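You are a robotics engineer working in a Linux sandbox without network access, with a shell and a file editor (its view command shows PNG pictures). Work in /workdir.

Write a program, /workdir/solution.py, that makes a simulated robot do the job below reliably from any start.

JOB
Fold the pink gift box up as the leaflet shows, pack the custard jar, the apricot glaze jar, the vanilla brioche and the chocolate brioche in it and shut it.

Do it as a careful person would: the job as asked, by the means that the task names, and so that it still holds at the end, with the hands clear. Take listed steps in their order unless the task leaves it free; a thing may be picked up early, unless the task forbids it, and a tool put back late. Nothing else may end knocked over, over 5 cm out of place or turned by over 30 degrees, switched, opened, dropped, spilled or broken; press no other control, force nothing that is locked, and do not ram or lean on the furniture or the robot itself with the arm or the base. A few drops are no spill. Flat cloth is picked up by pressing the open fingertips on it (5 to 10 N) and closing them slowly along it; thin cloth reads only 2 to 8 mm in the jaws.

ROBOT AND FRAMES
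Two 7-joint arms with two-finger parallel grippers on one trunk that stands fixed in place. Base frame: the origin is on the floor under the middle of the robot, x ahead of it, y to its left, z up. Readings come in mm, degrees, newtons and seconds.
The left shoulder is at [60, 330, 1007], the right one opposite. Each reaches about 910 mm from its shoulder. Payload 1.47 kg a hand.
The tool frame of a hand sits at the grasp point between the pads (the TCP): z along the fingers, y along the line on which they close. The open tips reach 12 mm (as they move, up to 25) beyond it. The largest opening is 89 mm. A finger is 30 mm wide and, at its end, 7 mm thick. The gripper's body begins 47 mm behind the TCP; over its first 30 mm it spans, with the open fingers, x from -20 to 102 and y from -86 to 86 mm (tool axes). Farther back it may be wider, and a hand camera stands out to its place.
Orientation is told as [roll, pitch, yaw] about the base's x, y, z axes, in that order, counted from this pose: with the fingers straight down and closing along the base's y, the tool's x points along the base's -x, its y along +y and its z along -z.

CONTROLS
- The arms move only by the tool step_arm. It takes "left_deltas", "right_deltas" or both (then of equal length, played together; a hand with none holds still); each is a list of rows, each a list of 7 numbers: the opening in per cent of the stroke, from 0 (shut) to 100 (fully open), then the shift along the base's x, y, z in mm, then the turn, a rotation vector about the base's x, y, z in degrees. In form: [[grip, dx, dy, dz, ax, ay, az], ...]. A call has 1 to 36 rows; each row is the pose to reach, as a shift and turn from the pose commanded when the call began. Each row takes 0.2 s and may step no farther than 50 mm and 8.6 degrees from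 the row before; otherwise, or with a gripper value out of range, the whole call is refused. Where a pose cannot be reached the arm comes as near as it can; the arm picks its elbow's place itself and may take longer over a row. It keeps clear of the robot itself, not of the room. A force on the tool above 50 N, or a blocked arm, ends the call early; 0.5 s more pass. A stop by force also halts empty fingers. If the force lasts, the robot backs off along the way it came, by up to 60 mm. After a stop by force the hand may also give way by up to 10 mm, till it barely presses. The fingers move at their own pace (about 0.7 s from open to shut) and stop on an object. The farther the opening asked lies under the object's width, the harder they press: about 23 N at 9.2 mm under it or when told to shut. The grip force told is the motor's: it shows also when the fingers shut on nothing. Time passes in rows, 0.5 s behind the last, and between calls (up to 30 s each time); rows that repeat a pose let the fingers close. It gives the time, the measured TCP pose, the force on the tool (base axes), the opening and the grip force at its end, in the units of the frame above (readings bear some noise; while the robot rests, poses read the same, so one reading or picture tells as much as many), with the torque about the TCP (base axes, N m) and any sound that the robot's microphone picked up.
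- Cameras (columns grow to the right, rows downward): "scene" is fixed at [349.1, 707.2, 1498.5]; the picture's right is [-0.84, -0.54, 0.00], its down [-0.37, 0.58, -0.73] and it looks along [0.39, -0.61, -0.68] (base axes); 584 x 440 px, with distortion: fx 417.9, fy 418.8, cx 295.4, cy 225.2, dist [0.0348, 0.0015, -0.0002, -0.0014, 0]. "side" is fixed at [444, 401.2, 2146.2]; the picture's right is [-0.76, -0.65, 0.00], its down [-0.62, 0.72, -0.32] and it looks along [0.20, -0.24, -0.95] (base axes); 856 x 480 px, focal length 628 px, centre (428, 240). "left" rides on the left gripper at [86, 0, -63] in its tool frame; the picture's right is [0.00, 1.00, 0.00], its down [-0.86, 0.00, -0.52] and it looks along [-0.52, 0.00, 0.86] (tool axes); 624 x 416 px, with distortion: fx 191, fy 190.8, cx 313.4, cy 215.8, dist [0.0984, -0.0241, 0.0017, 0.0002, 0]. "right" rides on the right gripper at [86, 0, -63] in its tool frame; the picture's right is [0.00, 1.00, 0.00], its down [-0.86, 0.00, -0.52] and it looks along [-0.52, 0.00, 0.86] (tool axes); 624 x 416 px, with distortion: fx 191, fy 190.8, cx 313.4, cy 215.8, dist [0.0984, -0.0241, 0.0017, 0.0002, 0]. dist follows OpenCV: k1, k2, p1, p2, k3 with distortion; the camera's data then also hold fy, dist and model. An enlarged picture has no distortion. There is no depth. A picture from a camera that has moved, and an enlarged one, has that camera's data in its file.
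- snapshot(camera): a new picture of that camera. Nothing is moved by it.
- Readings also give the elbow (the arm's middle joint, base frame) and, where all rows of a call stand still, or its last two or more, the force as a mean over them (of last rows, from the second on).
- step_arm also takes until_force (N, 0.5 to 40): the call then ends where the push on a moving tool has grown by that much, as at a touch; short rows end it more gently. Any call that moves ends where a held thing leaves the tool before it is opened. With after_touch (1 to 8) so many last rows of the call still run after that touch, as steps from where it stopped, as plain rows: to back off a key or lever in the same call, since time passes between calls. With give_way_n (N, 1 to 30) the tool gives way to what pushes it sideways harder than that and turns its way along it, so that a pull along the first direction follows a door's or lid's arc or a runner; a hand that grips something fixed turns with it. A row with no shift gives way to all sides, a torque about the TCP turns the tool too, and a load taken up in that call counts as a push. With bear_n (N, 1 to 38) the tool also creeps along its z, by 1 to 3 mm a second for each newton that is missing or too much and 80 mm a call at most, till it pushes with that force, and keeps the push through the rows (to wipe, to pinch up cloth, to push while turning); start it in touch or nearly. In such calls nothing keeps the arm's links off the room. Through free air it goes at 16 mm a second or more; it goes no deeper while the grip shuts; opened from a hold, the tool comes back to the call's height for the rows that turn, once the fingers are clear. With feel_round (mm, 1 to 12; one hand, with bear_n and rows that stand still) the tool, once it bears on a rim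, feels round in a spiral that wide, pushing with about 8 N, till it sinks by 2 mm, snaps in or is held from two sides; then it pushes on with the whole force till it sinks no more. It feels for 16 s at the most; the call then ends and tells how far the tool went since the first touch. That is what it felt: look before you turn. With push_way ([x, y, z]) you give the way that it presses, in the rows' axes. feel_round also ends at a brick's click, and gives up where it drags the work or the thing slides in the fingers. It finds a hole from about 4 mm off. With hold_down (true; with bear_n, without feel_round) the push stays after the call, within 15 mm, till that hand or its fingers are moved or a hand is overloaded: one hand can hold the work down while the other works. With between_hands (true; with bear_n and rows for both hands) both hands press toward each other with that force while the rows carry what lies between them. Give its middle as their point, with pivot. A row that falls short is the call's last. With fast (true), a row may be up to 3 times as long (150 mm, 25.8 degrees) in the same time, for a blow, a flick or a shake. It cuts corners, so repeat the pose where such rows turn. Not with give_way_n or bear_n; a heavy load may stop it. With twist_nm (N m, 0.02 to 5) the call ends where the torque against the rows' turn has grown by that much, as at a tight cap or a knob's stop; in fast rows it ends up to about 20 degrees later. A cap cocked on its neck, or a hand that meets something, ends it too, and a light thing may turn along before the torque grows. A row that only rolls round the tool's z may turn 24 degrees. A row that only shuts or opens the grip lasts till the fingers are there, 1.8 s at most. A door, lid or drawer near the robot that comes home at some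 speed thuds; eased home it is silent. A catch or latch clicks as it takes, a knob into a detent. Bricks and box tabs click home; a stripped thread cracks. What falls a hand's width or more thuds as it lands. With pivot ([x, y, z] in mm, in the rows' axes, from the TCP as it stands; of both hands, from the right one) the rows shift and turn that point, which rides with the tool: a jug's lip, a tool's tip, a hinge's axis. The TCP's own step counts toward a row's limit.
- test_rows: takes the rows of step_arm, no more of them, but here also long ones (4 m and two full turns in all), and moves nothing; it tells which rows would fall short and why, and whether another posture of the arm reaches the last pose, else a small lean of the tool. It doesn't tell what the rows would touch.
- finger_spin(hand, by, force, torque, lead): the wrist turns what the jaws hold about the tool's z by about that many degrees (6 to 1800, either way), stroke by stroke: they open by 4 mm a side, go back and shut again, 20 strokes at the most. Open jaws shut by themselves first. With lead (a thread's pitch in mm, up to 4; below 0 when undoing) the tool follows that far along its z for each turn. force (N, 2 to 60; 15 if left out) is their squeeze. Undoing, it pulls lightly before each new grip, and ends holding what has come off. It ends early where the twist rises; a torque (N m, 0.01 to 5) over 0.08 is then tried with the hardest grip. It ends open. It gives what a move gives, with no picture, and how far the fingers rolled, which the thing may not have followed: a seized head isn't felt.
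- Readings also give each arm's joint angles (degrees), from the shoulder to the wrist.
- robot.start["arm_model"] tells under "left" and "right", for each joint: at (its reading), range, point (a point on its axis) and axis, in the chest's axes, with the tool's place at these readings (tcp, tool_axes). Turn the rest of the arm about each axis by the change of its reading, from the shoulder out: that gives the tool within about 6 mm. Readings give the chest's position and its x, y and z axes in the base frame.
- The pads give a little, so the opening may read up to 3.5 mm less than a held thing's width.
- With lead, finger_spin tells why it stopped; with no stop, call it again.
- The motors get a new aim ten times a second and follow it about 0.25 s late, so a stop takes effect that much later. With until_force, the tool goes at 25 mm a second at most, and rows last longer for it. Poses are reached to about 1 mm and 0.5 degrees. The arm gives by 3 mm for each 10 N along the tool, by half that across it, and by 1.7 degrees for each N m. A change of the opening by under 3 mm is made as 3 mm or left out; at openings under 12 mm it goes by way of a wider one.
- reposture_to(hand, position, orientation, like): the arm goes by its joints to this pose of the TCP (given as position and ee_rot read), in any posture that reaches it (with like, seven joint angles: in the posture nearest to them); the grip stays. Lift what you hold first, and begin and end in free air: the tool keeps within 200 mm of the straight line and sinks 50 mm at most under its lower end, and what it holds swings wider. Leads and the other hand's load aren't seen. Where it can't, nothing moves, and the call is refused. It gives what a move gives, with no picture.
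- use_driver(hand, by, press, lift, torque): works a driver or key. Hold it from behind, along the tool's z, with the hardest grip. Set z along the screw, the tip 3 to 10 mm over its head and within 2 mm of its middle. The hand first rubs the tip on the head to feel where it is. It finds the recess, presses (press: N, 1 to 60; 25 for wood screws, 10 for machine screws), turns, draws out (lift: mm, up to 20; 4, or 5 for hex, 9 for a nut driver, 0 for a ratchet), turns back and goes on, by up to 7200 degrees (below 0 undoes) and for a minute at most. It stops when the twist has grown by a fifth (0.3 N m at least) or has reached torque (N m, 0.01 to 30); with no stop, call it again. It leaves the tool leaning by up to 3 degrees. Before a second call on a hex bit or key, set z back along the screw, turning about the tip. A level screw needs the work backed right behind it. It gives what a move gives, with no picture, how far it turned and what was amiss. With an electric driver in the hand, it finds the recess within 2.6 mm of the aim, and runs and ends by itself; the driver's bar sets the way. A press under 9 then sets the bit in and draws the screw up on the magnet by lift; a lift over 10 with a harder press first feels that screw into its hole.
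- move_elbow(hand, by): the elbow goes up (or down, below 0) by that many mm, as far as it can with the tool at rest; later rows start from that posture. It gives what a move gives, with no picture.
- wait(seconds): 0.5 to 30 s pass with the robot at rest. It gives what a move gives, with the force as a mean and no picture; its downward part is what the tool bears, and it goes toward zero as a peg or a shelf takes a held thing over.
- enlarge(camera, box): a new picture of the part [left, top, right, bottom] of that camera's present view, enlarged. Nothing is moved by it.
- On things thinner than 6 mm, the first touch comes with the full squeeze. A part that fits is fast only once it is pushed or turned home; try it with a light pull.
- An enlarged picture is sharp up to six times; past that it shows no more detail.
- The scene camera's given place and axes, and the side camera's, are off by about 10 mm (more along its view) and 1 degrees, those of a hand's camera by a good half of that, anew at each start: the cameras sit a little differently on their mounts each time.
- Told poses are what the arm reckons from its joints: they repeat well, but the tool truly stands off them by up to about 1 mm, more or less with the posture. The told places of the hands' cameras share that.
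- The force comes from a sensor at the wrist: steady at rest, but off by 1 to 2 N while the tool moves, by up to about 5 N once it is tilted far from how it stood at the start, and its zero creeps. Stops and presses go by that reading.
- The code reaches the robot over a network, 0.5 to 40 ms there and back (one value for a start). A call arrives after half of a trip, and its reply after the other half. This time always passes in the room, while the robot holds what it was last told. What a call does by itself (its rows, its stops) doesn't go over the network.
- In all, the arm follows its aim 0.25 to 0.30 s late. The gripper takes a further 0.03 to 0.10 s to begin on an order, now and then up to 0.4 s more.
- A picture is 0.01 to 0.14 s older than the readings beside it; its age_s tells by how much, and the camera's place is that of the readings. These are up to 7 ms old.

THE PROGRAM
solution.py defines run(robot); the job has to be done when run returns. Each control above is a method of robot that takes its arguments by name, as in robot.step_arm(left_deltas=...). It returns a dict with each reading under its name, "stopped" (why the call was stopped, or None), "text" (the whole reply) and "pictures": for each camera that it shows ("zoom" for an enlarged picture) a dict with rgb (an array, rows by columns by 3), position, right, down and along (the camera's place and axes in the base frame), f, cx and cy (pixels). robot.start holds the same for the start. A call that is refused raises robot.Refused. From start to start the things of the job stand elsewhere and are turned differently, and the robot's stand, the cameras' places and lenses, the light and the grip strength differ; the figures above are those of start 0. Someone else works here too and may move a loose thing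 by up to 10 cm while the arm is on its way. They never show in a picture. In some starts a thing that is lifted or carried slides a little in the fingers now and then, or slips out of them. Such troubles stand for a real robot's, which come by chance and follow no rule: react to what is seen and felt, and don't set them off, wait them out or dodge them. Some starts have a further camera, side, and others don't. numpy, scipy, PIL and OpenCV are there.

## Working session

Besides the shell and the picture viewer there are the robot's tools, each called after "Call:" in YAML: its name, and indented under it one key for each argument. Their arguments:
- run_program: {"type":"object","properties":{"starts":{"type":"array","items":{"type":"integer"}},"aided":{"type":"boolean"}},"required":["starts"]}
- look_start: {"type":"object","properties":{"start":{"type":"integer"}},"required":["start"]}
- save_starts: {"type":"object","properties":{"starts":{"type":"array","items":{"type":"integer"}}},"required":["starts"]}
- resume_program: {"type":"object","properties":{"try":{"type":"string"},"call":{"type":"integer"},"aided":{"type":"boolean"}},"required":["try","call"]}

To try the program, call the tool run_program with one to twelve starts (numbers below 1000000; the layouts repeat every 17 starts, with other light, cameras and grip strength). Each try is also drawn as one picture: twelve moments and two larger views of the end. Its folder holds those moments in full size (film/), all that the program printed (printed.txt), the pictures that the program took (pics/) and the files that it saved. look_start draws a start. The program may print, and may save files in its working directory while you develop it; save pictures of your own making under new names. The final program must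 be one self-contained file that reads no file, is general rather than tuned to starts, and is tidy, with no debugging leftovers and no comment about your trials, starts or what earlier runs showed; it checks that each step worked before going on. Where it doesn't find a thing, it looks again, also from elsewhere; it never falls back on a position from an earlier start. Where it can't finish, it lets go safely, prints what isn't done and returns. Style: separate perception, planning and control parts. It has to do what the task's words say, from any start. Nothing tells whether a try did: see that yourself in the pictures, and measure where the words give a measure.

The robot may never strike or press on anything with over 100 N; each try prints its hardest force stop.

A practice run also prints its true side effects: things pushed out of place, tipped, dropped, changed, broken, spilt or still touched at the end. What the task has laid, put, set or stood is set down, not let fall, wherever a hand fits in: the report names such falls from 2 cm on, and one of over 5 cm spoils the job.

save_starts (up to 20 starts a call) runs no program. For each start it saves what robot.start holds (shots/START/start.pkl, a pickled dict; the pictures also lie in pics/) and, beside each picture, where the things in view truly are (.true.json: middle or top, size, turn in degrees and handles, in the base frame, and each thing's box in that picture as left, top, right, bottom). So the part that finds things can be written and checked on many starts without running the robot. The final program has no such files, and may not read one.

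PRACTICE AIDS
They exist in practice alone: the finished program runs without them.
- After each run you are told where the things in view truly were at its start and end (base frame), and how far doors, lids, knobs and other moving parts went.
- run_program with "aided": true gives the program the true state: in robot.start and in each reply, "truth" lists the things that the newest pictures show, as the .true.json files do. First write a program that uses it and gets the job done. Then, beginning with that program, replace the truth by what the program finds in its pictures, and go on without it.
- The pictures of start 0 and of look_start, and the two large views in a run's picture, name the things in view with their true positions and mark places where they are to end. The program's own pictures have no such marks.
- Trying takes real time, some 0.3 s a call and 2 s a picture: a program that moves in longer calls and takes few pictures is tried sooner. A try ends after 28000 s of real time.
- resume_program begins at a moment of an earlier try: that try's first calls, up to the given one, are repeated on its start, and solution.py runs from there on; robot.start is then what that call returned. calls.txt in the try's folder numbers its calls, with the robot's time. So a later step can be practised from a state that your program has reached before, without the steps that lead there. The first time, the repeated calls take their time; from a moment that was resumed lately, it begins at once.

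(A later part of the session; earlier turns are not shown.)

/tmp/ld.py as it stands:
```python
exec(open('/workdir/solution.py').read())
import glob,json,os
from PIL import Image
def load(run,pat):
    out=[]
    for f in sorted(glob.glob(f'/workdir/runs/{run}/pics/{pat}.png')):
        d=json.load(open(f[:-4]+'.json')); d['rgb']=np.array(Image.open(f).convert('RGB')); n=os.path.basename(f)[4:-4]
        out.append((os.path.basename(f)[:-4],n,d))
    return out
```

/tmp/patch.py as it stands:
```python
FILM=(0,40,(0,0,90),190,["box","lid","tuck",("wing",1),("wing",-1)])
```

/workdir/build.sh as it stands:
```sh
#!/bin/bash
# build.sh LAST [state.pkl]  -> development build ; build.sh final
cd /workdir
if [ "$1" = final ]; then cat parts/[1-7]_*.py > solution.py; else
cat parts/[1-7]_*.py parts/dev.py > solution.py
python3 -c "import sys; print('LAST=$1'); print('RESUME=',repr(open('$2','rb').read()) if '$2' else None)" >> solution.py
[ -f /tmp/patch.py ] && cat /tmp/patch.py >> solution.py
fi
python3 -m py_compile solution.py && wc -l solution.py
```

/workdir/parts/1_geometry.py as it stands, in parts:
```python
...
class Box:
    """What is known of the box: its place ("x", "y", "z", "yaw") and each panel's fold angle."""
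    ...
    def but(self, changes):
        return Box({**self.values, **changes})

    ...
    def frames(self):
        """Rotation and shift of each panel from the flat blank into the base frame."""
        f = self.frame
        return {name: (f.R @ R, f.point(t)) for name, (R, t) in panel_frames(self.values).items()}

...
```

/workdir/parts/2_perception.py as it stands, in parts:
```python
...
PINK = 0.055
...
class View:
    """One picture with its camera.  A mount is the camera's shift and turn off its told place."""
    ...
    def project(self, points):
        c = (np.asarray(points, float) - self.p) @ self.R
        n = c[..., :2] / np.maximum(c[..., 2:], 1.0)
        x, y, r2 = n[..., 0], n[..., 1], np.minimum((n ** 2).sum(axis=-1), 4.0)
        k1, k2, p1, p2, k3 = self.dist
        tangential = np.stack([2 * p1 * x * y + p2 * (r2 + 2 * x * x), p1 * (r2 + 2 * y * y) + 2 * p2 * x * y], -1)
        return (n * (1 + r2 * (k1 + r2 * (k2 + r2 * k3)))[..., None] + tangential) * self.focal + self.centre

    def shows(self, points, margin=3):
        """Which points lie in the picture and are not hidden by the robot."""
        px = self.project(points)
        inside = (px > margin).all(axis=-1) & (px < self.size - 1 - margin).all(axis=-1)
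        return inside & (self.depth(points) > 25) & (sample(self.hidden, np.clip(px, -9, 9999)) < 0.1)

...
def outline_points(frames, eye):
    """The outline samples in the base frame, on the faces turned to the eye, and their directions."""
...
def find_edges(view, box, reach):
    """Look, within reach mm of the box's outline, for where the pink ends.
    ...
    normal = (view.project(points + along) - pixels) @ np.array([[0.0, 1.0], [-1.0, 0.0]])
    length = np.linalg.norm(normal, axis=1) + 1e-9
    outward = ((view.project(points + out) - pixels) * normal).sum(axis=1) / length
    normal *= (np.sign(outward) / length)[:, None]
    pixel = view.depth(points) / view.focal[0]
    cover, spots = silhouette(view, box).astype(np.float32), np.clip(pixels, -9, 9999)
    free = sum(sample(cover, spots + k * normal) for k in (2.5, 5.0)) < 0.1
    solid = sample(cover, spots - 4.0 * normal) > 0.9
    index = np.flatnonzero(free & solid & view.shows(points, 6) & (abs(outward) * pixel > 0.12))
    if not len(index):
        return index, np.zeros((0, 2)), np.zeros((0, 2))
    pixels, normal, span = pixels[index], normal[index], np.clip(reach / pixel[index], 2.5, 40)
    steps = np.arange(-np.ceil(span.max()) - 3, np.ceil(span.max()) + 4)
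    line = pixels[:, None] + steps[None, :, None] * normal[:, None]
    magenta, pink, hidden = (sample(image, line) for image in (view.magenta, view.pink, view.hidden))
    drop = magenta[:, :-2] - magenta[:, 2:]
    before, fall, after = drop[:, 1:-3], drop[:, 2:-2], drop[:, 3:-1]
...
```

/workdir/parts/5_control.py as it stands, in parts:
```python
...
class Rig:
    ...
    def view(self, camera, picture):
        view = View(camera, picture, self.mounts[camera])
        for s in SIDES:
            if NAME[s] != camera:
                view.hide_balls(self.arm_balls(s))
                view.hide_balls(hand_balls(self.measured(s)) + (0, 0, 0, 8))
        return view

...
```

```bash
cd /workdir; cat > /tmp/ov.py <<'E'
exec(open('/tmp/ld.py').read())
def overlay(run,names,box,mounts,out='view/s.png'):
    ims=[]
    for nm in names:
        _,n,d=load(run,nm)[0]; cam='scene' if n=='zoom' else n
        v=View(cam,d,mounts[cam]); im=np.clip(v.rgb*1.3,0,255).astype(np.uint8).copy()
        im[(v.pink>PINK)]=(im[(v.pink>PINK)]*0.7+(70,0,40)).astype(np.uint8); im[v.hidden>0]//=3
        idx,nn,e=find_edges(v,box,3); px=v.project(outline_points(box.frames(),v.p)[0])
        for i,ee in zip(idx,e): cv2.circle(im,tuple(int(x) for x in px[i]),2,(0,255,0) if np.isfinite(ee[0]) else (255,255,0),-1)
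        ims.append(cv2.resize(im,(640,int(640*im.shape[0]/im.shape[1])))); print(nm,len(idx),np.isfinite(e[:,0]).mean() if len(idx) else 0)
    H=max(i.shape[0] for i in ims); Image.fromarray(np.hstack([np.pad(i,((0,H-i.shape[0]),(0,0),(0,0))) for i in ims])).save(out)
E
python3 - <<'E'
exec(open('/tmp/ov.py').read())
d=pickle.load(open('runs/073_start0/state13.pkl','rb'))
b=Box(d['box']).but({"x":571,"y":117,"yaw":0.3,"lid":48,"tuck":79,("wing",1):88,("wing",-1):88})
overlay('075_start0',['435_left','436_right','437_zoom'],b,d['mounts'])
E
```

```text
435_left 179 0.2011173184357542
436_right 177 0.6045197740112994
437_zoom 248 0.5564516129032258
```

View /workdir/view/s.png

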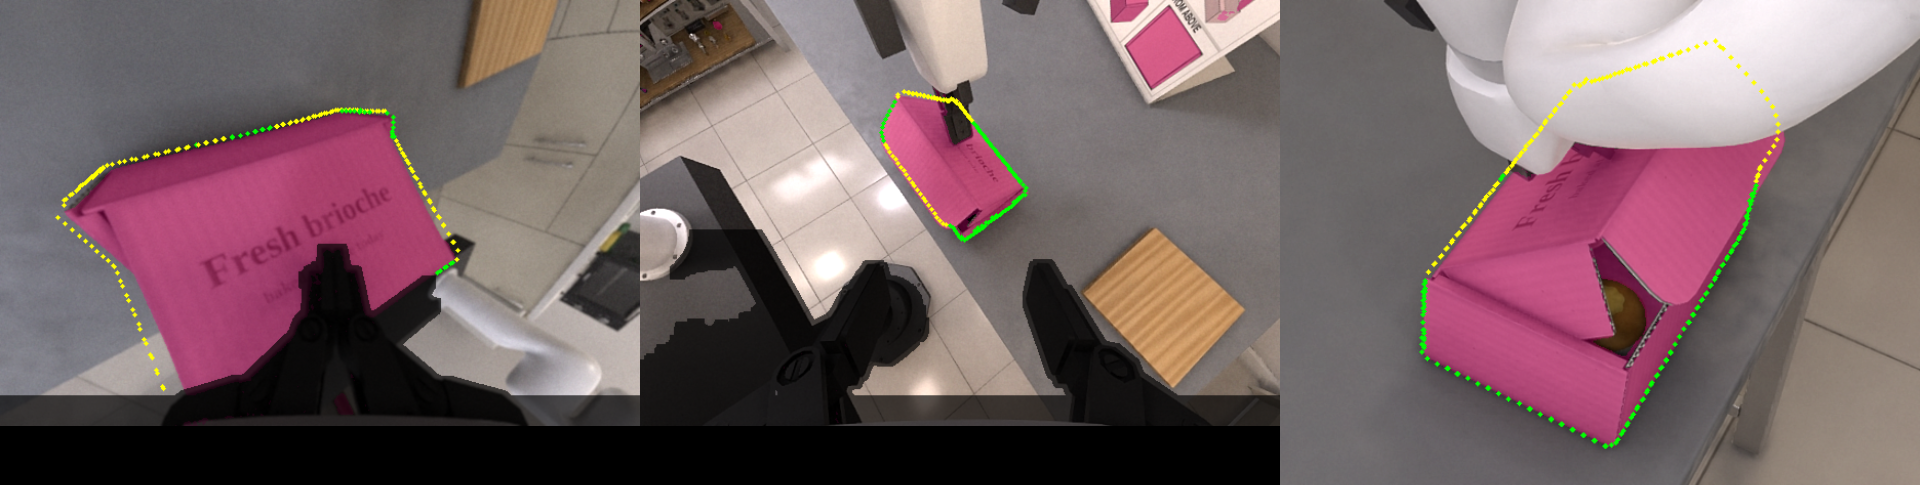

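```bash
cd /workdir; python3 - <<'E'
p=open('parts/2_perception.py').read()
p=p.replace('''    index = np.flatnonzero(free & solid & view.shows(points, 6) & (abs(outward) * pixel > 0.12))''','''    afar = np.linalg.norm(points - view.p, axis=1) > 130
    index = np.flatnonzero(free & solid & afar & view.shows(points, 6) & (abs(outward) * pixel > 0.12))''')
open('parts/2_perception.py','w').write(p)
E
rm /tmp/patch.py; ./build.sh 14
```

```text
1922 solution.py
```

Call:
run_program:
  starts: [7,9,12,1,4,8]
  aided: true

```text
start 7: the program ran to its end; ended at 607 s after 275 calls; force stops 0; side effects: none; picture: runs/076_start7/film.png
truly, at the start (base frame, mm): pink gift box middle [467.0, 119.0, 741.0], turned -60.0 degrees; custard jar middle [463.0, -233.0, 774.0], turned 173.0 degrees; pink gift box inside top [470.0, 121.0, 743.0], turned -60.0 degrees; apricot glaze jar middle [541.0, -333.0, 774.0], turned 173.0 degrees; vanilla brioche middle [552.0, -244.0, 774.0], turned -7.0 degrees; chocolate brioche middle [452.0, -323.0, 774.0], turned -7.0 degrees; small serving board middle [502.0, -283.0, 746.0], turned 173.0 degrees; pink gift box front wall middle [381.0, 70.0, 741.0], turned to 0.0 degrees (shut 90.0, open 0.0); pink gift box right front ear middle [446.0, -42.0, 741.0], turned to -0.0 degrees (shut 90.0, open 0.0); pink gift box right outer wall middle [536.0, -2.0, 741.0], turned to 0.0 degrees (shut 90.0, open 0.0); pink gift box right wall top middle [555.0, -35.0, 741.0], turned to 0.0 degrees (shut 90.0, open 0.0); pink gift box right back ear middle [616.0, 56.0, 741.0], turned to 0.0 degrees (shut 90.0, open 0.0); pink gift box back wall middle [553.0, 168.0, 741.0], turned to -0.0 degrees (shut 90.0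, open 0.0); pink gift box right inner wall middle [574.0, -69.0, 741.0], turned to 0.0 degrees (shut 90.0, open 0.0); pink gift box left front ear middle [318.0, 182.0, 741.0], turned to -0.0 degrees (shut 90.0, open 0.0); pink gift box left outer wall middle [398.0, 240.0, 741.0], turned to 0.0 degrees (shut 90.0, open 0.0)
truly, at the end (base frame, mm): pink gift box middle [492.0, 122.0, 741.0], turned -90.0 degrees; custard jar middle [525.0, 160.0, 765.0], turned 107.0 degrees; pink gift box inside top [496.0, 122.0, 743.0], turned -90.0 degrees; apricot glaze jar middle [541.0, -333.0, 774.0], turned 173.0 degrees; vanilla brioche middle [552.0, -244.0, 774.0], turned -7.0 degrees; chocolate brioche middle [452.0, -323.0, 774.0], turned -7.0 degrees; pink gift box lid middle [567.0, 121.0, 874.0], turned to -8.4 degrees (shut 90.0, open 0.0); pink gift box tuck flap middle [582.0, 121.0, 967.0], turned to -0.0 degrees (shut 90.0, open 0.0); pink gift box front wall middle [428.0, 122.0, 777.0], turned to 90.2 degrees (shut 90.0, open 0.0); pink gift box right wall top middle [491.0, 21.0, 812.0], turned to 93.1 degrees (shut 90.0, open 0.0); pink gift box left wall top middle [492.0, 222.0, 812.0], turned to 93.1 degrees (shut 90.0, open 0.0); pink gift box right lid wing middle [566.0, 3.0, 875.0], turned to 0.0 degrees (shut 90.0, open 0.0); pink gift box left lid wing middle [570.0, 240.0, 874.0], turned to -5.1 degrees (shut 90.0, open 0.0); pink gift box back wall middle [556.0, 121.0, 777.0], turned to 89.2 degrees (shut 90.0, open 0.0); pink gift box right inner wall middle [491.0, 25.0, 777.0], turned to 86.3 degrees (shut 90.0, open 0.0); pink gift box left inner wall middle [492.0, 218.0, 777.0], turned to 86.4 degrees (shut 90.0, open 0.0)
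truly, parts that move: pink gift box front wall turns from 90 (shut) to 0 (open) degrees: 0 at the start, -4.4 to 135.2 on the way, 90.2 at the end; pink gift box right front ear turns from 90 (shut) to 0 (open) degrees: -0 at the start, -2 to 142.4 on the way, 89.6 at the end; pink gift box right outer wall turns from 90 (shut) to 0 (open) degrees: 0 at the start, 0 to 90.4 on the way, 89.6 at the end; pink gift box right wall top turns from 90 (shut) to 0 (open) degrees: 0 at the start, 0 to 93.1 on the way, 93.1 at the end; pink gift box right back ear turns from 90 (shut) to 0 (open) degrees: 0 at the start, -1.2 to 141.6 on the way, 89.6 at the end; pink gift box back wall turns from 90 (shut) to 0 (open) degrees: -0 at the start, -0.9 to 138.2 on the way, 89.2 at the end; pink gift box right inner wall turns from 90 (shut) to 0 (open) degrees: 0 at the start, 0 to 100.4 on the way, 86.3 at the end; pink gift box left front ear turns from 90 (shut) to 0 (open) degrees: -0 at the start, -2 to 140.4 on the way, 89.6 at the end
119.3,29.6 ag0.98/813 err(0.2,0.3,-0.4)
survey #30 box 467.2,119.3,29.6 ag0.98/813 err(0.2,0.3,-0.4)
   z 739.9 edge 312.5 yaw -0.1 [ 499. -287.] [('l', [-0.5, 2.0, -2.2, -0.6, -0.3, 0.1]), ('r', [1.3, -1.2, -5.1, -0.2, 0.3, 0.0]), ('s', [-1.5, -10.6, 3.3, -0.8, -0.4, 0.5])]
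== 1 done: finding the blank and the board resume 29 t=42
  see #34 box 467.6,118.8,29.6 ag0.92/413 err(0.6,-0.2,-0.4)
  see #42 box 408.5,119.3,6.4 ag0.98/776 err(0.5,0.3,-0.6)
  see #46 box 408.7,119.2,6.4 ag0.91/389 err(0.7,0.2,-0.6)
  see #54 box 388.8,120.7,-0.6 ag0.98/771 err(0.8,0.7,-0.6)
   F #69 L1423 [-1  0 -3] [ 0 -8 26]
   F #70 L1424 [4 3 6] [ 1 -7 26]
  see #79 box 387.4,119.9,-1.0 ag0.98/691 err(0.4,-0.1,0.0) back=80 lid=-0/1 Lbe=-2/-1 Lw=9/9 Rbe=-2/-1
== 2 done: folding the back wall resume 78 t=159
  see #98 box 395.2,119.1,1.9 ag0.99/696 err(1.2,0.1,-0.1) front=80/80 back=79 lid=-1/1
== 3 done: folding the front wall resume 97 t=231
  see #111 box 471.1,119.6,-0.1 ag1.00/451 err(1.1,-0.4,-0.1) back=76/75 lid=-1/1 Lfe=-1/-1 Lbe=-2
  see #138 box 470.9,119.2,-0.1 ag0.99/747 err(0.9,0.2,-0.1) front=81/80 back=68 lid=-2/0 Lfe=85/83 Lbe=80/80 Lw=-6/-5
== 4 done: folding the left ears resume 137 t=321
  see #151 box 471.8,134.2,-0.1 ag0.97/398 err(0.8,-0.8,-0.1) back=68/67 lid=-2/0 Rfe=-1/-1 Rbe=-3
  see #170 box 473.0,135.4,0.0 ag0.97/756 err(1.0,-0.6,0.0) front=81/81 back=69 lid=-2/0 Rfe=82/84 Rbe=83/84 Rw=-0/0
== 5 done: folding the right ears resume 169 t=395
  see #185 box 586.4,119.2,-0.0 ag0.95/752 err(0.4,-0.8,-0.0) front=83/81 back=69 lid=-2/0
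   #207 step heard: click, click
   #208 step left hand out of reach, approached as far as the arm can: row 1 (row 1: the arm can't take that pose from this posture; short by 0.0 mm and 4.0 degrees)
  see #220 box 590.6,119.2,-0.1 ag0.92/708 err(0.6,-0.8,-0.1) lid=-1/-0 Lo=90/90 Lt=90/93 (Li=90/86) (Rfe=90/84)
== 6 done: folding the left wall resume 219 t=492
   #236 step heard: click, click
   #237 step right hand out of reach, approached as far as the arm can: row 1 (row 1: the arm can't take that pose from this posture; short by 0.0 mm and 4.0 degrees)
  see #254 box 492.8,119.9,-0.2 ag0.95/707 err(0.8,-0.1,-0.2) lid=-8/-8 (Lt=90/93) Ro=92/90 Rt=86/93 (Ri=90/86)
== 7 done: folding the right wall resume 253 t=566
  see #274 box 492.5,121.2,-0.2 ag0.91/528 err(0.5,-0.8,-0.2) lid=-8/-8 (Rt=90/93) (Ri=90/86)
Trouble in packing the custard jar: the custard jar does not stand in the box
   TROUBLE at call 276 lines [1686, 1304]

start 9: the program ran to its end; ended at 885 s after 414 calls; force stops 0; side effects: none; picture: runs/076_start9/film.png
truly, at the start (base frame, mm): pink gift box middle [594.0, 304.0, 741.0], turned -72.0 degrees; custard jar middle [617.0, -63.0, 774.0], turned 69.0 degrees; pink gift box inside top [598.0, 305.0, 743.0], turned -72.0 degrees; apricot glaze jar middle [500.0, -115.0, 774.0], turned 69.0 degrees; vanilla brioche middle [584.0, -147.0, 774.0], turned -111.0 degrees; chocolate brioche middle [533.0, -31.0, 774.0], turned -111.0 degrees; small serving board middle [559.0, -89.0, 746.0], turned 69.0 degrees; pink gift box front wall middle [500.0, 273.0, 741.0], turned to 0.0 degrees (shut 90.0, open 0.0); pink gift box left front ear middle [461.0, 396.0, 741.0], turned to -0.0 degrees (shut 90.0, open 0.0);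 pink gift box left outer wall middle [551.0, 436.0, 741.0], turned to 0.0 degrees (shut 90.0, open 0.0); pink gift box right front ear middle [541.0, 151.0, 741.0], turned to -0.0 degrees (shut 90.0, open 0.0); pink gift box left wall top middle [539.0, 473.0, 741.0], turned to 0.0 degrees (shut 90.0, open 0.0); pink gift box left inner wall middle [527.0, 510.0, 741.0], turned to 0.0 degrees (shut 90.0, open 0.0); pink gift box right inner wall middle [661.0, 99.0, 741.0], turned to 0.0 degrees (shut 90.0, open 0.0); pink gift box right outer wall middle [637.0, 172.0, 741.0], turned to 0.0 degrees (shut 90.0, open 0.0); pink gift box right wall top middle [649.0, 135.0, 741.0], turned to 0.0 degrees (shut 90.0, open 0.0)
truly, at the end (base frame, mm): pink gift box middle [522.0, 239.0, 741.0], turned -86.0 degrees; custard jar middle [554.0, 280.0, 765.0], turned 56.0 degrees; pink gift box inside top [526.0, 239.0, 743.0], turned -86.0 degrees; apricot glaze jar middle [559.0, 201.0, 765.0], turned 47.0 degrees; vanilla brioche middle [497.0, 276.0, 765.0], turned -127.0 degrees; chocolate brioche middle [502.0, 196.0, 765.0], turned -142.0 degrees; pink gift box left wall top middle [514.0, 339.0, 812.0], turned to 92.9 degrees (shut 90.0, open 0.0); pink gift box right wall top middle [529.0, 139.0, 812.0], turned to 93.0 degrees (shut 90.0, open 0.0); pink gift box left front ear middle [479.0, 336.0, 776.0], turned to 89.6 degrees (shut 90.0, open 0.0); pink gift box left lid wing middle [516.0, 331.0, 783.0], turned to 89.2 degrees (shut 90.0, open 0.0); pink gift box right front ear middle [494.0, 136.0, 776.0], turned to 89.6 degrees (shut 90.0, open 0.0); pink gift box lid middle [522.0, 239.0, 810.0], turned to 91.2 degrees (shut 90.0, open 0.0); pink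 gift box left outer wall middle [514.0, 342.0, 777.0], turned to 89.6 degrees (shut 90.0, open 0.0); pink gift box left inner wall middle [514.0, 335.0, 777.0], turned to 86.5 degrees (shut 90.0, open 0.0); pink gift box right lid wing middle [529.0, 147.0, 783.0], turned to 89.2 degrees (shut 90.0, open 0.0); pink gift box right outer wall middle [529.0, 136.0, 777.0], turned to 89.6 degrees (shut 90.0, open 0.0)
truly, parts that move: pink gift box front wall turns from 90 (shut) to 0 (open) degrees: 0 at the start, -4.9 to 133.8 on the way, 89.3 at the end; pink gift box left front ear turns from 90 (shut) to 0 (open) degrees: -0 at the start, -0 to 137.2 on the way, 89.6 at the end; pink gift box left outer wall turns from 90 (shut) to 0 (open) degrees: 0 at the start, 0 to 90.4 on the way, 89.6 at the end; pink gift box right front ear turns from 90 (shut) to 0 (open) degrees: -0 at the start, -0 to 140.6 on the way, 89.6 at the end; pink gift box left wall top turns from 90 (shut) to 0 (open) degrees: 0 at the start, -0.1 to 94.8 on the way, 92.9 at the end; pink gift box left inner wall turns from 90 (shut) to 0 (open) degrees: 0 at the start, 0 to 100 on the way, 86.5 at the end; pink gift box right inner wall turns from 90 (shut) to 0 (open) degrees: 0 at the start, 0 to 100.6 on the way, 86.4 at the end; pink gift box right outer wall turns from 90 (shut) to 0 (open) degrees: 0 at the start, 0 to 90.4 on the way, 89.6 at the end
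79/81 Rw=-1/0
== 5 done: folding the right ears resume 169 t=417
  see #185 box 546.1,299.1,-0.7 ag0.95/745 err(1.1,0.1,-0.7) front=79/80 back=68 lid=-2/0
   #207 step heard: click, click
   #208 step left hand out of reach, approached as far as the arm can: row 1 (row 1: the arm can't take that pose from this posture; short by 0.0 mm and 3.0 degrees)
  see #220 box 552.3,297.0,-4.1 ag0.90/704 err(-0.7,1.0,-0.1) lid=-1/-0 Lo=92/90 Lt=89/94 (Li=90/86) (Rfe=90/83)
== 6 done: folding the left wall resume 219 t=518
   #229 test right hand would fall short: 15, 16, 17, 18, 19, 20 (row 14: the arm is stretched; short by 4.0 mm and 5.0 degrees; another posture of the arm reaches the last pose)
   #240 step heard: click, click
   #241 step right hand out of reach, approached as far as the arm can: row 1 (row 1: the arm can't take that pose from this posture; short by 0.0 mm and 3.0 degrees)
  see #258 box 531.5,243.5,-0.6 ag0.91/591 err(0.5,-0.5,-0.6) lid=-9/-9 (Lt=90/94) (Li=90/86) Ro=91/90 Rt=89/93
== 7 done: folding the right wall resume 257 t=602
  see #277 box 530.6,244.9,-0.3 ag0.96/454 err(-0.4,-1.1,-0.3) lid=-9/-8 (Rt=90/93) (Ri=90/86)
== 8 done: packing the custard jar resume 278 t=637
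  see #298 box 530.1,241.9,-0.0 ag0.95/448 err(-0.9,-1.1,-0.0) lid=-9/-8 (Rt=90/93) (Ri=90/86)
== 9 done: packing the apricot glaze jar resume 299 t=672
  see #318 box 529.6,243.7,-0.5 ag0.95/474 err(-0.4,-1.3,-0.5) lid=-9/-8 (Rt=90/93) (Ri=90/86)
== 10 done: packing the vanilla brioche resume 319 t=704
  see #339 box 527.6,239.5,0.5 ag0.96/457 err(-0.4,-1.5,0.5) lid=-9/-8 (Rt=90/93) (Ri=90/86)
== 11 done: packing the chocolate brioche resume 340 t=737
  see #345 box 528.9,241.5,-0.4 ag0.96/585 err(0.9,0.5,-0.4) lid=-9/-8 tuck=1/-0 (Lt=90/94) (Li=90/86) (Rt=90/93)
  see #365 box 529.4,239.5,-0.1 ag0.93/695 err(1.4,-0.5,-0.1) lid=-8/-8 tuck=78/80 (Lt=90/93) (Li=90/86) (Rt=90/93)
== 12 done: folding the tuck flap resume 364 t=791
  see #383 box 529.9,239.3,1.2 ag0.92/661 err(-1.1,0.3,0.2) lid=11/11 tuck=79/80 Lw=34/36 (Lt=90/93) (Li=90/86) Rw=37/38 (Rt=90/93)
== 13 done: folding the lid's wings resume 382 t=828
  see #399 box 516.2,237.9,2.5 ag0.98/486 err(-1.8,-0.1,-0.5) lid=52/49 tuck=79/80 (Lt=90/93) (Li=90/86) (Rt=90/93)
  see #407 box 520.2,238.0,4.3 ag0.97/464 err(-1.8,-1.0,0.3) lid=72/70 tuck=95/104 (Lt=90/93) (Li=90/86)
  see #415 box 520.6,238.0,4.5 ag0.91/572 err(-1.4,-1.0,0.5) lid=90/91 (Lt=90/93) (Li=90/86) (Rt=90/93)
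== 14 done: shutting the lid resume 414 t=885

start 12: the program ran to its end; ended at 458 s after 191 calls; force stops 0; side effects: giftbox right front ear is still touched; giftbox right back ear is still touched; giftbox left side is still touched; giftbox left inner is still touched; picture: runs/076_start12/film.png
truly, at the start (base frame, mm): pink gift box middle [475.0, 268.0, 741.0], turned -102.0 degrees; custard jar middle [445.0, -73.0, 774.0], turned 171.0 degrees; pink gift box inside top [479.0, 267.0, 743.0], turned -102.0 degrees; apricot glaze jar middle [520.0, -175.0, 774.0], turned 171.0 degrees; vanilla brioche middle [534.0, -86.0, 774.0], turned -9.0 degrees; chocolate brioche middle [431.0, -162.0, 774.0], turned -9.0 degrees; small serving board middle [483.0, -124.0, 746.0], turned 171.0 degrees; pink gift box right front ear middle [352.0, 163.0, 741.0], turned to -0.0 degrees (shut 90.0, open 0.0); pink gift box front wall middle [378.0, 289.0, 741.0], turned to 0.0 degrees (shut 90.0, open 0.0); pink gift box right outer wall middle [446.0, 132.0, 741.0], turned to 0.0 degrees (shut 90.0, open 0.0); pink gift box right inner wall middle [430.0, 57.0, 741.0], turned to 0.0 degrees (shut 90.0, open 0.0); pink gift box right wall top middle [438.0, 94.0, 741.0], turned to 0.0 degrees (shut 90.0, open 0.0); pink gift box right back ear middle [544.0, 122.0, 741.0], turned to 0.0 degrees (shut 90.0, open 0.0); pink gift box back wall middle [572.0, 247.0, 741.0], turned to -0.0 degrees (shut 90.0, open 0.0); pink gift box left front ear middle [406.0, 415.0, 741.0], turned to -0.0 degrees (shut 90.0, open 0.0); pink gift box left outer wall middle [504.0, 404.0, 741.0], turned to 0.0 degrees (shut 90.0, open 0.0)
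truly, at the end (base frame, mm): pink gift box middle [567.0, 233.0, 742.0], turned -90.0 degrees; custard jar middle [445.0, -73.0, 774.0], turned 171.0 degrees; pink gift box inside top [571.0, 233.0, 743.0], turned -90.0 degrees; apricot glaze jar middle [520.0, -175.0, 774.0], turned 171.0 degrees; vanilla brioche middle [534.0, -86.0, 774.0], turned -9.0 degrees; chocolate brioche middle [431.0, -162.0, 774.0], turned -9.0 degrees; pink gift box left wall top middle [567.0, 332.0, 812.0], turned to 99.5 degrees (shut 90.0, open 0.0); pink gift box right front ear middle [530.0, 133.0, 776.0], turned to 90.7 degrees (shut 90.0, open 0.0); pink gift box left inner wall middle [567.0, 308.0, 783.0], turned to 43.3 degrees (shut 90.0, open 0.0); pink gift box left front ear middle [531.0, 333.0, 776.0], turned to 90.0 degrees (shut 90.0, open 0.0); pink gift box left outer wall middle [567.0, 336.0, 777.0], turned to 90.3 degrees (shut 90.0, open 0.0); pink gift box right back ear middle [602.0, 133.0, 776.0], turned to 90.6 degrees (shut 90.0, open 0.0); pink gift box left back ear middle [603.0, 333.0, 776.0], turned to 90.0 degrees (shut 90.0, open 0.0); pink gift box right outer wall middle [566.0, 94.0, 742.0], turned to 0.6 degrees (shut 90.0, open 0.0); pink gift box right wall top middle [566.0, 55.0, 742.0], turned to 0.3 degrees (shut 90.0, open 0.0); pink gift box front wall middle [502.0, 233.0, 777.0], turned to 89.1 degrees (shut 90.0, open 0.0)
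truly, parts that move: pink gift box right front ear turns from 90 (shut) to 0 (open) degrees: -0 at the start, -1.3 to 139.7 on the way, 90.7 at the end; pink gift box front wall turns from 90 (shut) to 0 (open) degrees: 0 at the start, -5.1 to 135 on the way, 89.1 at the end; pink gift box right outer wall turns from 90 (shut) to 0 (open) degrees: 0 at the start, 0 to 13.9 on the way, 0.6 at the end; pink gift box right inner wall turns from 90 (shut) to 0 (open) degrees: 0 at the start, 0 to 0 on the way, 0 at the end; pink gift box right wall top turns from 90 (shut) to 0 (open) degrees: 0 at the start, 0 to 0.3 on the way, 0.3 at the end; pink gift box right back ear turns from 90 (shut) to 0 (open) degrees: 0 at the start, -1.2 to 139.5 on the way, 90.6 at the end; pink gift box back wall turns from 90 (shut) to 0 (open) degrees: -0 at the start, -1.2 to 137.4 on the way, 88.5 at the end; pink gift box left front ear turns from 90 (shut) to 0 (open) degrees: -0 at the start, -1.3 to 139.8 on the way, 90 at the end
  see #29 box 475.5,266.6,-12.4 ag0.98/726 err(0.5,-1.4,-0.4)
survey #29 box 475.5,266.6,-12.4 ag0.98/726 err(0.5,-1.4,-0.4)
   z 739.6 edge 311.4 yaw -0.3 [ 480. -130.] [('l', [-0.6, -1.1, 4.8, -0.7, 0.2, 0.1]), ('r', [-0.6, -2.9, 6.0, -0.3, 0.1, 0.2]), ('s', [0.1, 11.0, 32.8, 0.2, 1.0, 0.1])]
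== 1 done: finding the blank and the board resume 28 t=44
  see #33 box 475.8,265.5,-12.2 ag0.86/327 err(0.8,-2.5,-0.2)
  see #41 box 396.3,259.0,-1.4 ag0.97/723 err(1.3,-1.0,-0.4)
  see #66 box 395.2,257.9,-1.8 ag0.97/629 err(1.2,-2.1,0.2) back=79 lid=-0/1 Lbe=-2/-1 Lw=8/9 Rbe=-2/-1
== 2 done: folding the back wall resume 65 t=142
  see #85 box 400.8,257.8,0.3 ag0.96/563 err(0.8,-2.2,-0.7) front=80/80 back=78 lid=-0/1
== 3 done: folding the front wall resume 84 t=214
  see #98 box 473.2,250.6,-0.1 ag0.94/415 err(1.2,-1.4,-0.1) back=76/74 lid=-1/1 Lfe=-1/-1 Lbe=-2
  see #125 box 472.4,249.1,-0.2 ag0.98/696 err(1.4,-1.9,-0.2) front=81/80 back=67 lid=-1/0 Lfe=85/82 Lbe=80/80 Lw=-6/-5
== 4 done: folding the left ears resume 124 t=308
  see #138 box 473.8,279.3,-0.3 ag0.97/295 err(0.8,-2.7,-0.3) back=67/67 lid=-1/0 (Lfe=85/82) Rfe=-3/-1 Rbe=-2
  see #157 box 474.0,280.2,-0.3 ag0.95/711 err(1.0,-1.8,-0.3) front=81/81 back=66 lid=-2/0 (Lfe=85/82) Rfe=82/82 Rbe=83/82 Rw=-0/0
== 5 done: folding the right ears resume 156 t=387
  see #172 box 563.3,233.4,-0.5 ag0.92/711 err(0.3,-1.6,-0.5) front=84/81 back=66 lid=-1/0 (Lfe=85/82)
   #192 step stopped in row 31 (left hand): the arm was blocked (arm near the other arm); 
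Trouble in folding the left wall: stopped in row 31 (left hand): the arm was blocked (arm near the other arm); the commanded pose is now the measured one
   TROUBLE at call 192 lines [1594, 1560, 1199]

start 1: the program ran to its end; ended at 498 s after 218 calls; force stops 0; side effects: giftbox right front ear is still touched; giftbox right back ear is still touched; giftbox left side is still touched; giftbox left inner is still touched; picture: runs/076_start1/film.png
truly, at the start (base frame, mm): pink gift box middle [588.0, 241.0, 741.0], turned -142.0 degrees; custard jar middle [520.0, -201.0, 774.0], turned -140.0 degrees; pink gift box inside top [591.0, 238.0, 743.0], turned -142.0 degrees; apricot glaze jar middle [647.0, -213.0, 774.0], turned -140.0 degrees; vanilla brioche middle [589.0, -144.0, 774.0], turned 40.0 degrees; chocolate brioche middle [577.0, -271.0, 774.0], turned 40.0 degrees; pink gift box right wall top middle [447.0, 132.0, 741.0], turned to 0.0 degrees (shut 90.0, open 0.0); pink gift box right outer wall middle [478.0, 156.0, 741.0], turned to 0.0 degrees (shut 90.0, open 0.0); pink gift box right inner wall middle [417.0, 109.0, 741.0], turned to 0.0 degrees (shut 90.0, open 0.0); pink gift box right front ear middle [427.0, 240.0, 741.0], turned to -0.0 degrees (shut 90.0, open 0.0); pink gift box right back ear middle [546.0, 84.0, 741.0], turned to 0.0 degrees (shut 90.0, open 0.0); pink gift box front wall middle [528.0, 319.0, 741.0], turned to 0.0 degrees (shut 90.0, open 0.0); pink gift box back wall middle [649.0, 162.0, 741.0], turned to -0.0 degrees (shut 90.0, open 0.0); pink gift box right lid wing middle [615.0, 11.0, 741.0], turned to 0.0 degrees (shut 90.0, open 0.0); small serving board middle [583.0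, -207.0, 746.0], turned -140.0 degrees; pink gift box lid middle [709.0, 84.0, 741.0], turned to 0.0 degrees (shut 90.0, open 0.0)
truly, at the end (base frame, mm): pink gift box middle [571.0, 194.0, 741.0], turned -90.0 degrees; custard jar middle [520.0, -201.0, 774.0], turned -140.0 degrees; pink gift box inside top [575.0, 194.0, 743.0], turned -90.0 degrees; apricot glaze jar middle [647.0, -213.0, 774.0], turned -140.0 degrees; vanilla brioche middle [589.0, -144.0, 774.0], turned 40.0 degrees; chocolate brioche middle [577.0, -271.0, 774.0], turned 40.0 degrees; pink gift box left wall top middle [570.0, 293.0, 812.0], turned to 99.2 degrees (shut 90.0, open 0.0); pink gift box left inner wall middle [571.0, 267.0, 785.0], turned to 40.1 degrees (shut 90.0, open 0.0); pink gift box right front ear middle [536.0, 94.0, 776.0], turned to 90.3 degrees (shut 90.0, open 0.0); pink gift box left outer wall middle [570.0, 297.0, 777.0], turned to 90.3 degrees (shut 90.0, open 0.0); pink gift box left front ear middle [535.0, 293.0, 776.0], turned to 90.0 degrees (shut 90.0, open 0.0); pink gift box right back ear middle [607.0, 94.0, 776.0], turned to 90.3 degrees (shut 90.0, open 0.0); pink gift box left back ear middle [606.0, 294.0, 776.0], turned to 90.0 degrees (shut 90.0, open 0.0); pink gift box right outer wall middle [572.0, 55.0, 742.0], turned to 0.6 degrees (shut 90.0, open 0.0); pink gift box right wall top middle [572.0, 16.0, 742.0], turned to 0.2 degrees (shut 90.0, open 0.0); pink gift box front wall middle [507.0, 193.0, 777.0], turned to 89.3 degrees (shut 90.0, open 0.0)
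truly, parts that move: pink gift box right wall top turns from 90 (shut) to 0 (open) degrees: 0 at the start, 0 to 0.2 on the way, 0.2 at the end; pink gift box right outer wall turns from 90 (shut) to 0 (open) degrees: 0 at the start, 0 to 14.1 on the way, 0.6 at the end; pink gift box right inner wall turns from 90 (shut) to 0 (open) degrees: 0 at the start, 0 to 0 on the way, -0 at the end; pink gift box right front ear turns from 90 (shut) to 0 (open) degrees: -0 at the start, -0 to 142 on the way, 90.3 at the end; pink gift box right back ear turns from 90 (shut) to 0 (open) degrees: 0 at the start, -1.2 to 139.8 on the way, 90.3 at the end; pink gift box front wall turns from 90 (shut) to 0 (open) degrees: 0 at the start, -4.6 to 133.9 on the way, 89.3 at the end; pink gift box back wall turns from 90 (shut) to 0 (open) degrees: -0 at the start, -0.9 to 137.5 on the way, 89.6 at the end; pink gift box right lid wing turns from 90 (shut) to 0 (open) degrees: 0 at the start, 0 to 0 on the way, 0 at the end
  see #28 box 588.3,239.5,-52.5 ag0.98/714 err(-0.7,-1.5,0.5)
survey #28 box 588.3,239.5,-52.5 ag0.98/714 err(-0.7,-1.5,0.5)
   z 740.0 edge 412.2 yaw -0.1 [ 594. -219.] [('l', [-0.9, -0.4, -2.6, 0.1, 0.4, 0.3]), ('r', [0.5, -3.6, 9.3, -0.1, 0.4, 0.1]), ('s', [3.7, 7.5, 33.6, 0.2, 0.1, 0.0])]
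== 1 done: finding the blank and the board resume 27 t=42
  see #32 box 588.4,239.6,-52.5 ag0.89/317 err(-0.6,-1.4,0.5)
  see #42 box 499.2,180.3,-8.7 ag0.99/775 err(0.2,-0.7,0.3)
  see #46 box 499.3,180.6,-8.8 ag0.89/367 err(0.3,-0.4,0.2)
  see #54 box 487.4,165.2,1.1 ag0.97/775 err(0.4,-0.8,0.1)
  see #79 box 486.0,165.1,0.9 ag0.98/695 err(0.0,-0.9,-0.1) back=79 lid=0/1 Lbe=-1/-1 Lw=9/9 Rbe=-1
== 2 done: folding the back wall resume 78 t=162
  see #83 box 486.0,165.1,0.9 ag0.87/269 err(0.0,-0.9,-0.1)
  see #91 box 488.6,165.2,0.3 ag0.96/692 err(0.6,-0.8,0.3)
  see #111 box 497.3,165.0,3.9 ag0.97/620 err(0.3,-1.0,-0.1) front=80/79 back=77 lid=0/1
== 3 done: folding the front wall resume 110 t=253
  see #124 box 497.4,160.1,-0.2 ag0.92/415 err(0.4,-1.9,-0.2) back=75/75 lid=0/1 Lfe=-0/-0 Lbe=-2
  see #151 box 497.2,158.5,-0.2 ag0.98/709 err(0.2,-1.5,-0.2) front=80/80 back=71 lid=-1/0 Lfe=84/84 Lbe=82/82 Lw=-5/-5
== 4 done: folding the left ears resume 150 t=346
  see #164 box 497.3,245.8,-0.2 ag0.98/354 err(0.3,-1.2,-0.2) back=71/70 lid=-1/0 Rfe=-3/0 Rbe=-2
  see #183 box 498.4,246.8,0.0 ag0.96/702 err(0.4,-1.2,0.0) front=81/80 back=71 lid=-2/0 Rfe=80/84 Rbe=80/82 Rw=-1/0
== 5 done: folding the right ears resume 182 t=423
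  see #199 box 570.7,194.1,0.1 ag0.96/686 err(-0.3,-0.9,0.1) front=81/80 back=71 lid=-2/0 (Rfe=80/84)
   #219 step stopped in row 32 (left hand): the arm was blocked (arm near the other arm); 
Trouble in folding the left wall: stopped in row 32 (left hand): the arm was blocked (arm near the other arm); the commanded pose is now the measured one
   TROUBLE at call 219 lines [1594, 1560, 1199]

start 4: the program ran to its end; ended at 511 s after 219 calls; force stops 0; side effects: giftbox right front ear is still touched; giftbox right back ear is still touched; giftbox left side is still touched; giftbox left inner is still touched; picture: runs/076_start4/film.png
truly, at the start (base frame, mm): pink gift box middle [569.0, 332.0, 741.0], turned -64.0 degrees; custard jar middle [574.0, -136.0, 774.0], turned 47.0 degrees; pink gift box inside top [572.0, 333.0, 743.0], turned -64.0 degrees; apricot glaze jar middle [447.0, -139.0, 774.0], turned 47.0 degrees; vanilla brioche middle [512.0, -201.0, 774.0], turned -133.0 degrees; chocolate brioche middle [509.0, -74.0, 774.0], turned -133.0 degrees; small serving board middle [511.0, -137.0, 746.0], turned 47.0 degrees; pink gift box front wall middle [479.0, 289.0, 741.0], turned to 0.0 degrees (shut 90.0, open 0.0); pink gift box left front ear middle [424.0, 405.0, 741.0], turned to -0.0 degrees (shut 90.0, open 0.0); pink gift box right front ear middle [536.0, 173.0, 741.0], turned to -0.0 degrees (shut 90.0, open 0.0); pink gift box left outer wall middle [508.0, 457.0, 741.0], turned to 0.0 degrees (shut 90.0, open 0.0); pink gift box right outer wall middle [629.0, 206.0, 741.0], turned to 0.0 degrees (shut 90.0, open 0.0); pink gift box left wall top middle [491.0, 492.0, 741.0], turned to 0.0 degrees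 (shut 90.0, open 0.0); pink gift box right wall top middle [646.0, 171.0, 741.0], turned to 0.0 degrees (shut 90.0, open 0.0); pink gift box left inner wall middle [475.0, 526.0, 741.0], turned to 0.0 degrees (shut 90.0, open 0.0); pink gift box back wall middle [658.0, 375.0, 741.0], turned to -0.0 degrees (shut 90.0, open 0.0)
truly, at the end (base frame, mm): pink gift box middle [557.0, 257.0, 742.0], turned -89.0 degrees; custard jar middle [574.0, -136.0, 774.0], turned 47.0 degrees; pink gift box inside top [561.0, 257.0, 743.0], turned -89.0 degrees; apricot glaze jar middle [447.0, -139.0, 774.0], turned 47.0 degrees; vanilla brioche middle [512.0, -201.0, 774.0], turned -133.0 degrees; chocolate brioche middle [509.0, -74.0, 774.0], turned -133.0 degrees; pink gift box left front ear middle [521.0, 357.0, 776.0], turned to 90.0 degrees (shut 90.0, open 0.0); pink gift box left inner wall middle [556.0, 354.0, 780.0], turned to 115.9 degrees (shut 90.0, open 0.0); pink gift box left outer wall middle [556.0, 360.0, 777.0], turned to 90.4 degrees (shut 90.0, open 0.0); pink gift box left wall top middle [556.0, 357.0, 814.0], turned to 63.9 degrees (shut 90.0, open 0.0); pink gift box right front ear middle [523.0, 157.0, 776.0], turned to 90.9 degrees (shut 90.0, open 0.0); pink gift box right back ear middle [598.0, 158.0, 779.0], turned to 90.7 degrees (shut 90.0, open 0.0); pink gift box left back ear middle [596.0, 357.0, 779.0], turned to 90.0 degrees (shut 90.0, open 0.0); pink gift box right outer wall middle [559.0, 118.0, 742.0], turned to 0.6 degrees (shut 90.0, open 0.0); pink gift box right wall top middle [559.0, 79.0, 742.0], turned to 0.2 degrees (shut 90.0, open 0.0); pink gift box front wall middle [493.0, 256.0, 777.0], turned to 89.6 degrees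 (shut 90.0, open 0.0)
truly, parts that move: pink gift box front wall turns from 90 (shut) to 0 (open) degrees: 0 at the start, -4.7 to 136.1 on the way, 89.6 at the end; pink gift box left front ear turns from 90 (shut) to 0 (open) degrees: -0 at the start, -3.1 to 140.5 on the way, 90 at the end; pink gift box right front ear turns from 90 (shut) to 0 (open) degrees: -0 at the start, -3.1 to 139.8 on the way, 90.9 at the end; pink gift box left outer wall turns from 90 (shut) to 0 (open) degrees: 0 at the start, 0 to 90.4 on the way, 90.4 at the end; pink gift box right outer wall turns from 90 (shut) to 0 (open) degrees: 0 at the start, -0.1 to 14.1 on the way, 0.6 at the end; pink gift box left wall top turns from 90 (shut) to 0 (open) degrees: 0 at the start, -0.1 to 64.2 on the way, 63.9 at the end; pink gift box right wall top turns from 90 (shut) to 0 (open) degrees: 0 at the start, 0 to 0.2 on the way, 0.2 at the end; pink gift box left inner wall turns from 90 (shut) to 0 (open) degrees: 0 at the start, 0 to 117.2 on the way, 115.9 at the end
  see #28 box 568.7,330.6,25.7 ag0.98/768 err(-0.3,-1.4,-0.3)
survey #28 box 568.7,330.6,25.7 ag0.98/768 err(-0.3,-1.4,-0.3)
   z 739.7 edge 362.5 yaw -0.1 [ 509. -136.] [('l', [-2.2, -3.8, 11.5, 0.1, 0.6, 0.2]), ('r', [3.3, -5.2, -0.2, -0.7, 0.1, -0.0]), ('s', [4.5, -7.3, 31.2, 0.0, 0.7, -1.4])]
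== 1 done: finding the blank and the board resume 27 t=44
  see #32 box 569.2,330.5,25.7 ag0.95/390 err(0.2,-1.5,-0.3)
  see #40 box 461.2,267.9,6.4 ag0.98/790 err(1.2,-1.1,0.4)
  see #44 box 461.5,268.2,6.4 ag0.96/382 err(1.5,-0.8,0.4)
  see #53 box 438.3,258.2,-1.2 ag0.98/777 err(1.3,-0.8,-0.2)
  see #78 box 436.8,257.5,-1.6 ag0.98/667 err(0.8,-0.5,0.4) back=79 lid=0/1 Lbe=-2/-1 Lw=9/9 Rbe=-1/-1
== 2 done: folding the back wall resume 77 t=165
  see #82 box 437.0,257.2,-1.6 ag0.86/294 err(1.0,-0.8,0.4)
  see #90 box 440.1,260.8,-0.6 ag0.98/665 err(1.1,-1.2,0.4)
  see #109 box 445.5,262.4,0.8 ag0.99/624 err(1.5,-0.6,-0.2) front=81/81 back=77 lid=-0/1
== 3 done: folding the front wall resume 108 t=253
  see #122 box 472.4,260.0,-0.1 ag1.00/416 err(1.4,-1.0,-0.1) back=75/74 lid=-0/1 Lfe=-1/-1 Lbe=-2
  see #149 box 471.7,259.7,-0.0 ag0.98/694 err(0.7,-1.3,-0.0) front=82/81 back=66 lid=-1/0 Lfe=82/82 Lbe=80/81 Lw=-6/-5
== 4 done: folding the left ears resume 148 t=346
  see #162 box 472.7,275.9,0.1 ag0.95/384 err(0.7,-1.1,0.1) back=66/66 lid=-0/0 Rfe=7/-1 Rbe=-2
  see #181 box 472.9,276.2,0.2 ag0.96/707 err(0.9,-0.8,0.2) front=83/81 back=65 lid=-1/0 Rfe=82/82 Rbe=83/82 Rw=-1/0
== 5 done: folding the right ears resume 180 t=423
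  see #196 box 556.3,259.7,-0.3 ag0.93/707 err(0.3,-1.3,-0.3) front=82/81 back=65 lid=-1/0
   #220 step stopped in row 21 (left hand): the arm was blocked (arm near the other arm); 
Trouble in folding the left wall: stopped in row 21 (left hand): the arm was blocked (arm near the other arm); the commanded pose is now the measured one
   TROUBLE at call 220 lines [1594, 1564, 1199]

start 8: the program ran to its end; ended at 524 s after 222 calls; force stops 0; side effects: none; picture: runs/076_start8/film.png
truly, at the start (base frame, mm): pink gift box middle [523.0, 218.0, 741.0], turned -128.0 degrees; custard jar middle [641.0, -337.0, 774.0], turned -53.0 degrees; pink gift box inside top [526.0, 215.0, 743.0], turned -128.0 degrees; apricot glaze jar middle [658.0, -211.0, 774.0], turned -53.0 degrees; vanilla brioche middle [587.0, -266.0, 774.0], turned 127.0 degrees; chocolate brioche middle [713.0, -282.0, 774.0], turned 127.0 degrees; pink gift box right outer wall middle [437.0, 108.0, 741.0], turned to 0.0 degrees (shut 90.0, open 0.0); pink gift box right wall top middle [414.0, 77.0, 741.0], turned to 0.0 degrees (shut 90.0, open 0.0); pink gift box right front ear middle [366.0, 176.0, 741.0], turned to -0.0 degrees (shut 90.0, open 0.0); pink gift box right inner wall middle [390.0, 47.0, 741.0], turned to 0.0 degrees (shut 90.0, open 0.0); pink gift box right back ear middle [521.0, 56.0, 741.0], turned to 0.0 degrees (shut 90.0, open 0.0); pink gift box front wall middle [444.0, 279.0, 741.0], turned to 0.0 degrees (shut 90.0, open 0.0); pink gift box back wall middle [601.0, 157.0, 741.0], turned to -0.0 degrees (shut 90.0, open 0.0); small serving board middle [650.0, -274.0, 746.0], turned -53.0 degrees; pink gift box right lid wing middle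 [606.0, 3.0, 741.0], turned to 0.0 degrees (shut 90.0, open 0.0); pink gift box lid middle [679.0, 97.0, 741.0], turned to 0.0 degrees (shut 90.0, open 0.0)
truly, at the end (base frame, mm): pink gift box middle [590.0, 122.0, 741.0], turned -90.0 degrees; custard jar middle [641.0, -337.0, 774.0], turned -53.0 degrees; pink gift box inside top [594.0, 122.0, 743.0], turned -90.0 degrees; apricot glaze jar middle [658.0, -211.0, 774.0], turned -53.0 degrees; vanilla brioche middle [587.0, -266.0, 774.0], turned 127.0 degrees; chocolate brioche middle [713.0, -282.0, 774.0], turned 127.0 degrees; pink gift box tuck flap middle [695.0, 123.0, 966.0], turned to -0.0 degrees (shut 90.0, open 0.0); pink gift box left inner wall middle [589.0, 237.0, 816.0], turned to 71.8 degrees (shut 90.0, open 0.0); pink gift box left lid wing middle [680.0, 241.0, 873.0], turned to -5.1 degrees (shut 90.0, open 0.0); pink gift box right lid wing middle [678.0, 4.0, 873.0], turned to 0.0 degrees (shut 90.0, open 0.0); pink gift box left wall top middle [589.0, 270.0, 801.0], turned to 36.2 degrees (shut 90.0, open 0.0); pink gift box right front ear middle [550.0, 19.0, 780.0], turned to 83.8 degrees (shut 90.0, open 0.0); pink gift box left front ear middle [548.0, 225.0, 780.0], turned to 84.2 degrees (shut 90.0, open 0.0); pink gift box lid middle [678.0, 123.0, 873.0], turned to -0.4 degrees (shut 90.0, open 0.0); pink gift box left outer wall middle [589.0, 248.0, 769.0], turned to 51.5 degrees (shut 90.0, open 0.0); pink gift box left back ear middle [631.0, 226.0, 780.0], turned to 82.4 degrees (shut 90.0, open 0.0)
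truly, parts that move: pink gift box right outer wall turns from 90 (shut) to 0 (open) degrees: 0 at the start, 0 to 14 on the way, 0.6 at the end; pink gift box right wall top turns from 90 (shut) to 0 (open) degrees: 0 at the start, 0 to 0.1 on the way, 0.1 at the end; pink gift box right front ear turns from 90 (shut) to 0 (open) degrees: -0 at the start, -2.1 to 142.1 on the way, 83.8 at the end; pink gift box right inner wall turns from 90 (shut) to 0 (open) degrees: 0 at the start, 0 to 0 on the way, 0 at the end; pink gift box right back ear turns from 90 (shut) to 0 (open) degrees: 0 at the start, -1.2 to 138.9 on the way, 82.4 at the end; pink gift box front wall turns from 90 (shut) to 0 (open) degrees: 0 at the start, -4.6 to 135.5 on the way, 81 at the end; pink gift box back wall turns from 90 (shut) to 0 (open) degrees: -0 at the start, -0.9 to 138.7 on the way, 79.9 at the end; pink gift box right lid wing turns from 90 (shut) to 0 (open) degrees: 0 at the start, 0 to 0 on the way, 0 at the end
  see #28 box 521.7,216.0,-37.8 ag0.98/676 err(-1.3,-2.0,0.2)
survey #28 box 521.7,216.0,-37.8 ag0.98/676 err(-1.3,-2.0,0.2)
   z 740.1 edge 361.6 yaw 0.0 [ 652. -284.] [('l', [-1.5, -1.7, -6.3, -0.2, -0.1, 0.7]), ('r', [-0.7, -7.4, 15.2, -0.6, 0.0, 0.1]), ('s', [-2.8, -3.5, 14.8, -0.8, 0.3, -0.6])]
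== 1 done: finding the blank and the board resume 27 t=43
  see #32 box 521.8,215.9,-37.9 ag0.89/318 err(-1.2,-2.1,0.1)
  see #42 box 445.1,134.6,-5.3 ag0.99/703 err(-0.9,-1.4,-0.3)
  see #46 box 445.7,134.7,-5.4 ag0.88/364 err(-0.3,-1.3,-0.4)
  see #54 box 438.7,119.1,1.7 ag0.98/701 err(-1.3,-1.9,-0.3)
  see #79 box 437.3,119.1,1.1 ag0.97/605 err(-0.7,-1.9,0.1) back=80 lid=-0/1 Lbe=-2/-1 Lw=9/9 Rbe=-1
== 2 done: folding the back wall resume 78 t=166
  see #98 box 444.1,118.3,3.2 ag0.97/557 err(0.1,-1.7,0.2) front=80/80 back=78 lid=-0/1
== 3 done: folding the front wall resume 97 t=238
  see #111 box 470.6,119.5,0.1 ag0.92/388 err(-0.4,-2.5,0.1) back=76/75 lid=-1/1 Lfe=-1/-1 Lbe=-2
  see #139 box 469.2,119.1,0.0 ag0.97/637 err(-0.8,-1.9,0.0) front=80/81 back=70 lid=-2/-0 Lfe=82/84 Lbe=81/82 Lw=-6/-5
== 4 done: folding the left ears resume 138 t=333
  see #152 box 470.0,130.0,-0.0 ag0.96/404 err(-1.0,-2.0,-0.0) back=69/69 lid=-1/-0 (Lfe=82/84) Rfe=-2/-1 Rbe=-1
  see #171 box 471.0,131.6,0.1 ag0.87/667 err(-1.0,-2.4,0.1) front=84/81 back=69 lid=-2/-0 (Lfe=82/84) Rfe=82/84 Rbe=81/82 Rw=-0/0
== 5 done: folding the right ears resume 170 t=412
  see #186 box 585.1,121.6,0.2 ag0.91/612 err(-0.9,-2.4,0.2) front=83/81 back=69 lid=-2/-0
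  see #223 box 597.4,121.2,0.3 ag0.71/585 err(7.4,-0.8,0.3) lid=-11/-0 (Lfe=90/84) (Lbe=90/82) Lo=53/52 Lt=49/36 (Li=90/72) (Rfe=90/84)
Trouble in folding the left wall: the left wall is not locked
   TROUBLE at call 223 lines [1597, 1582, 1304]
```

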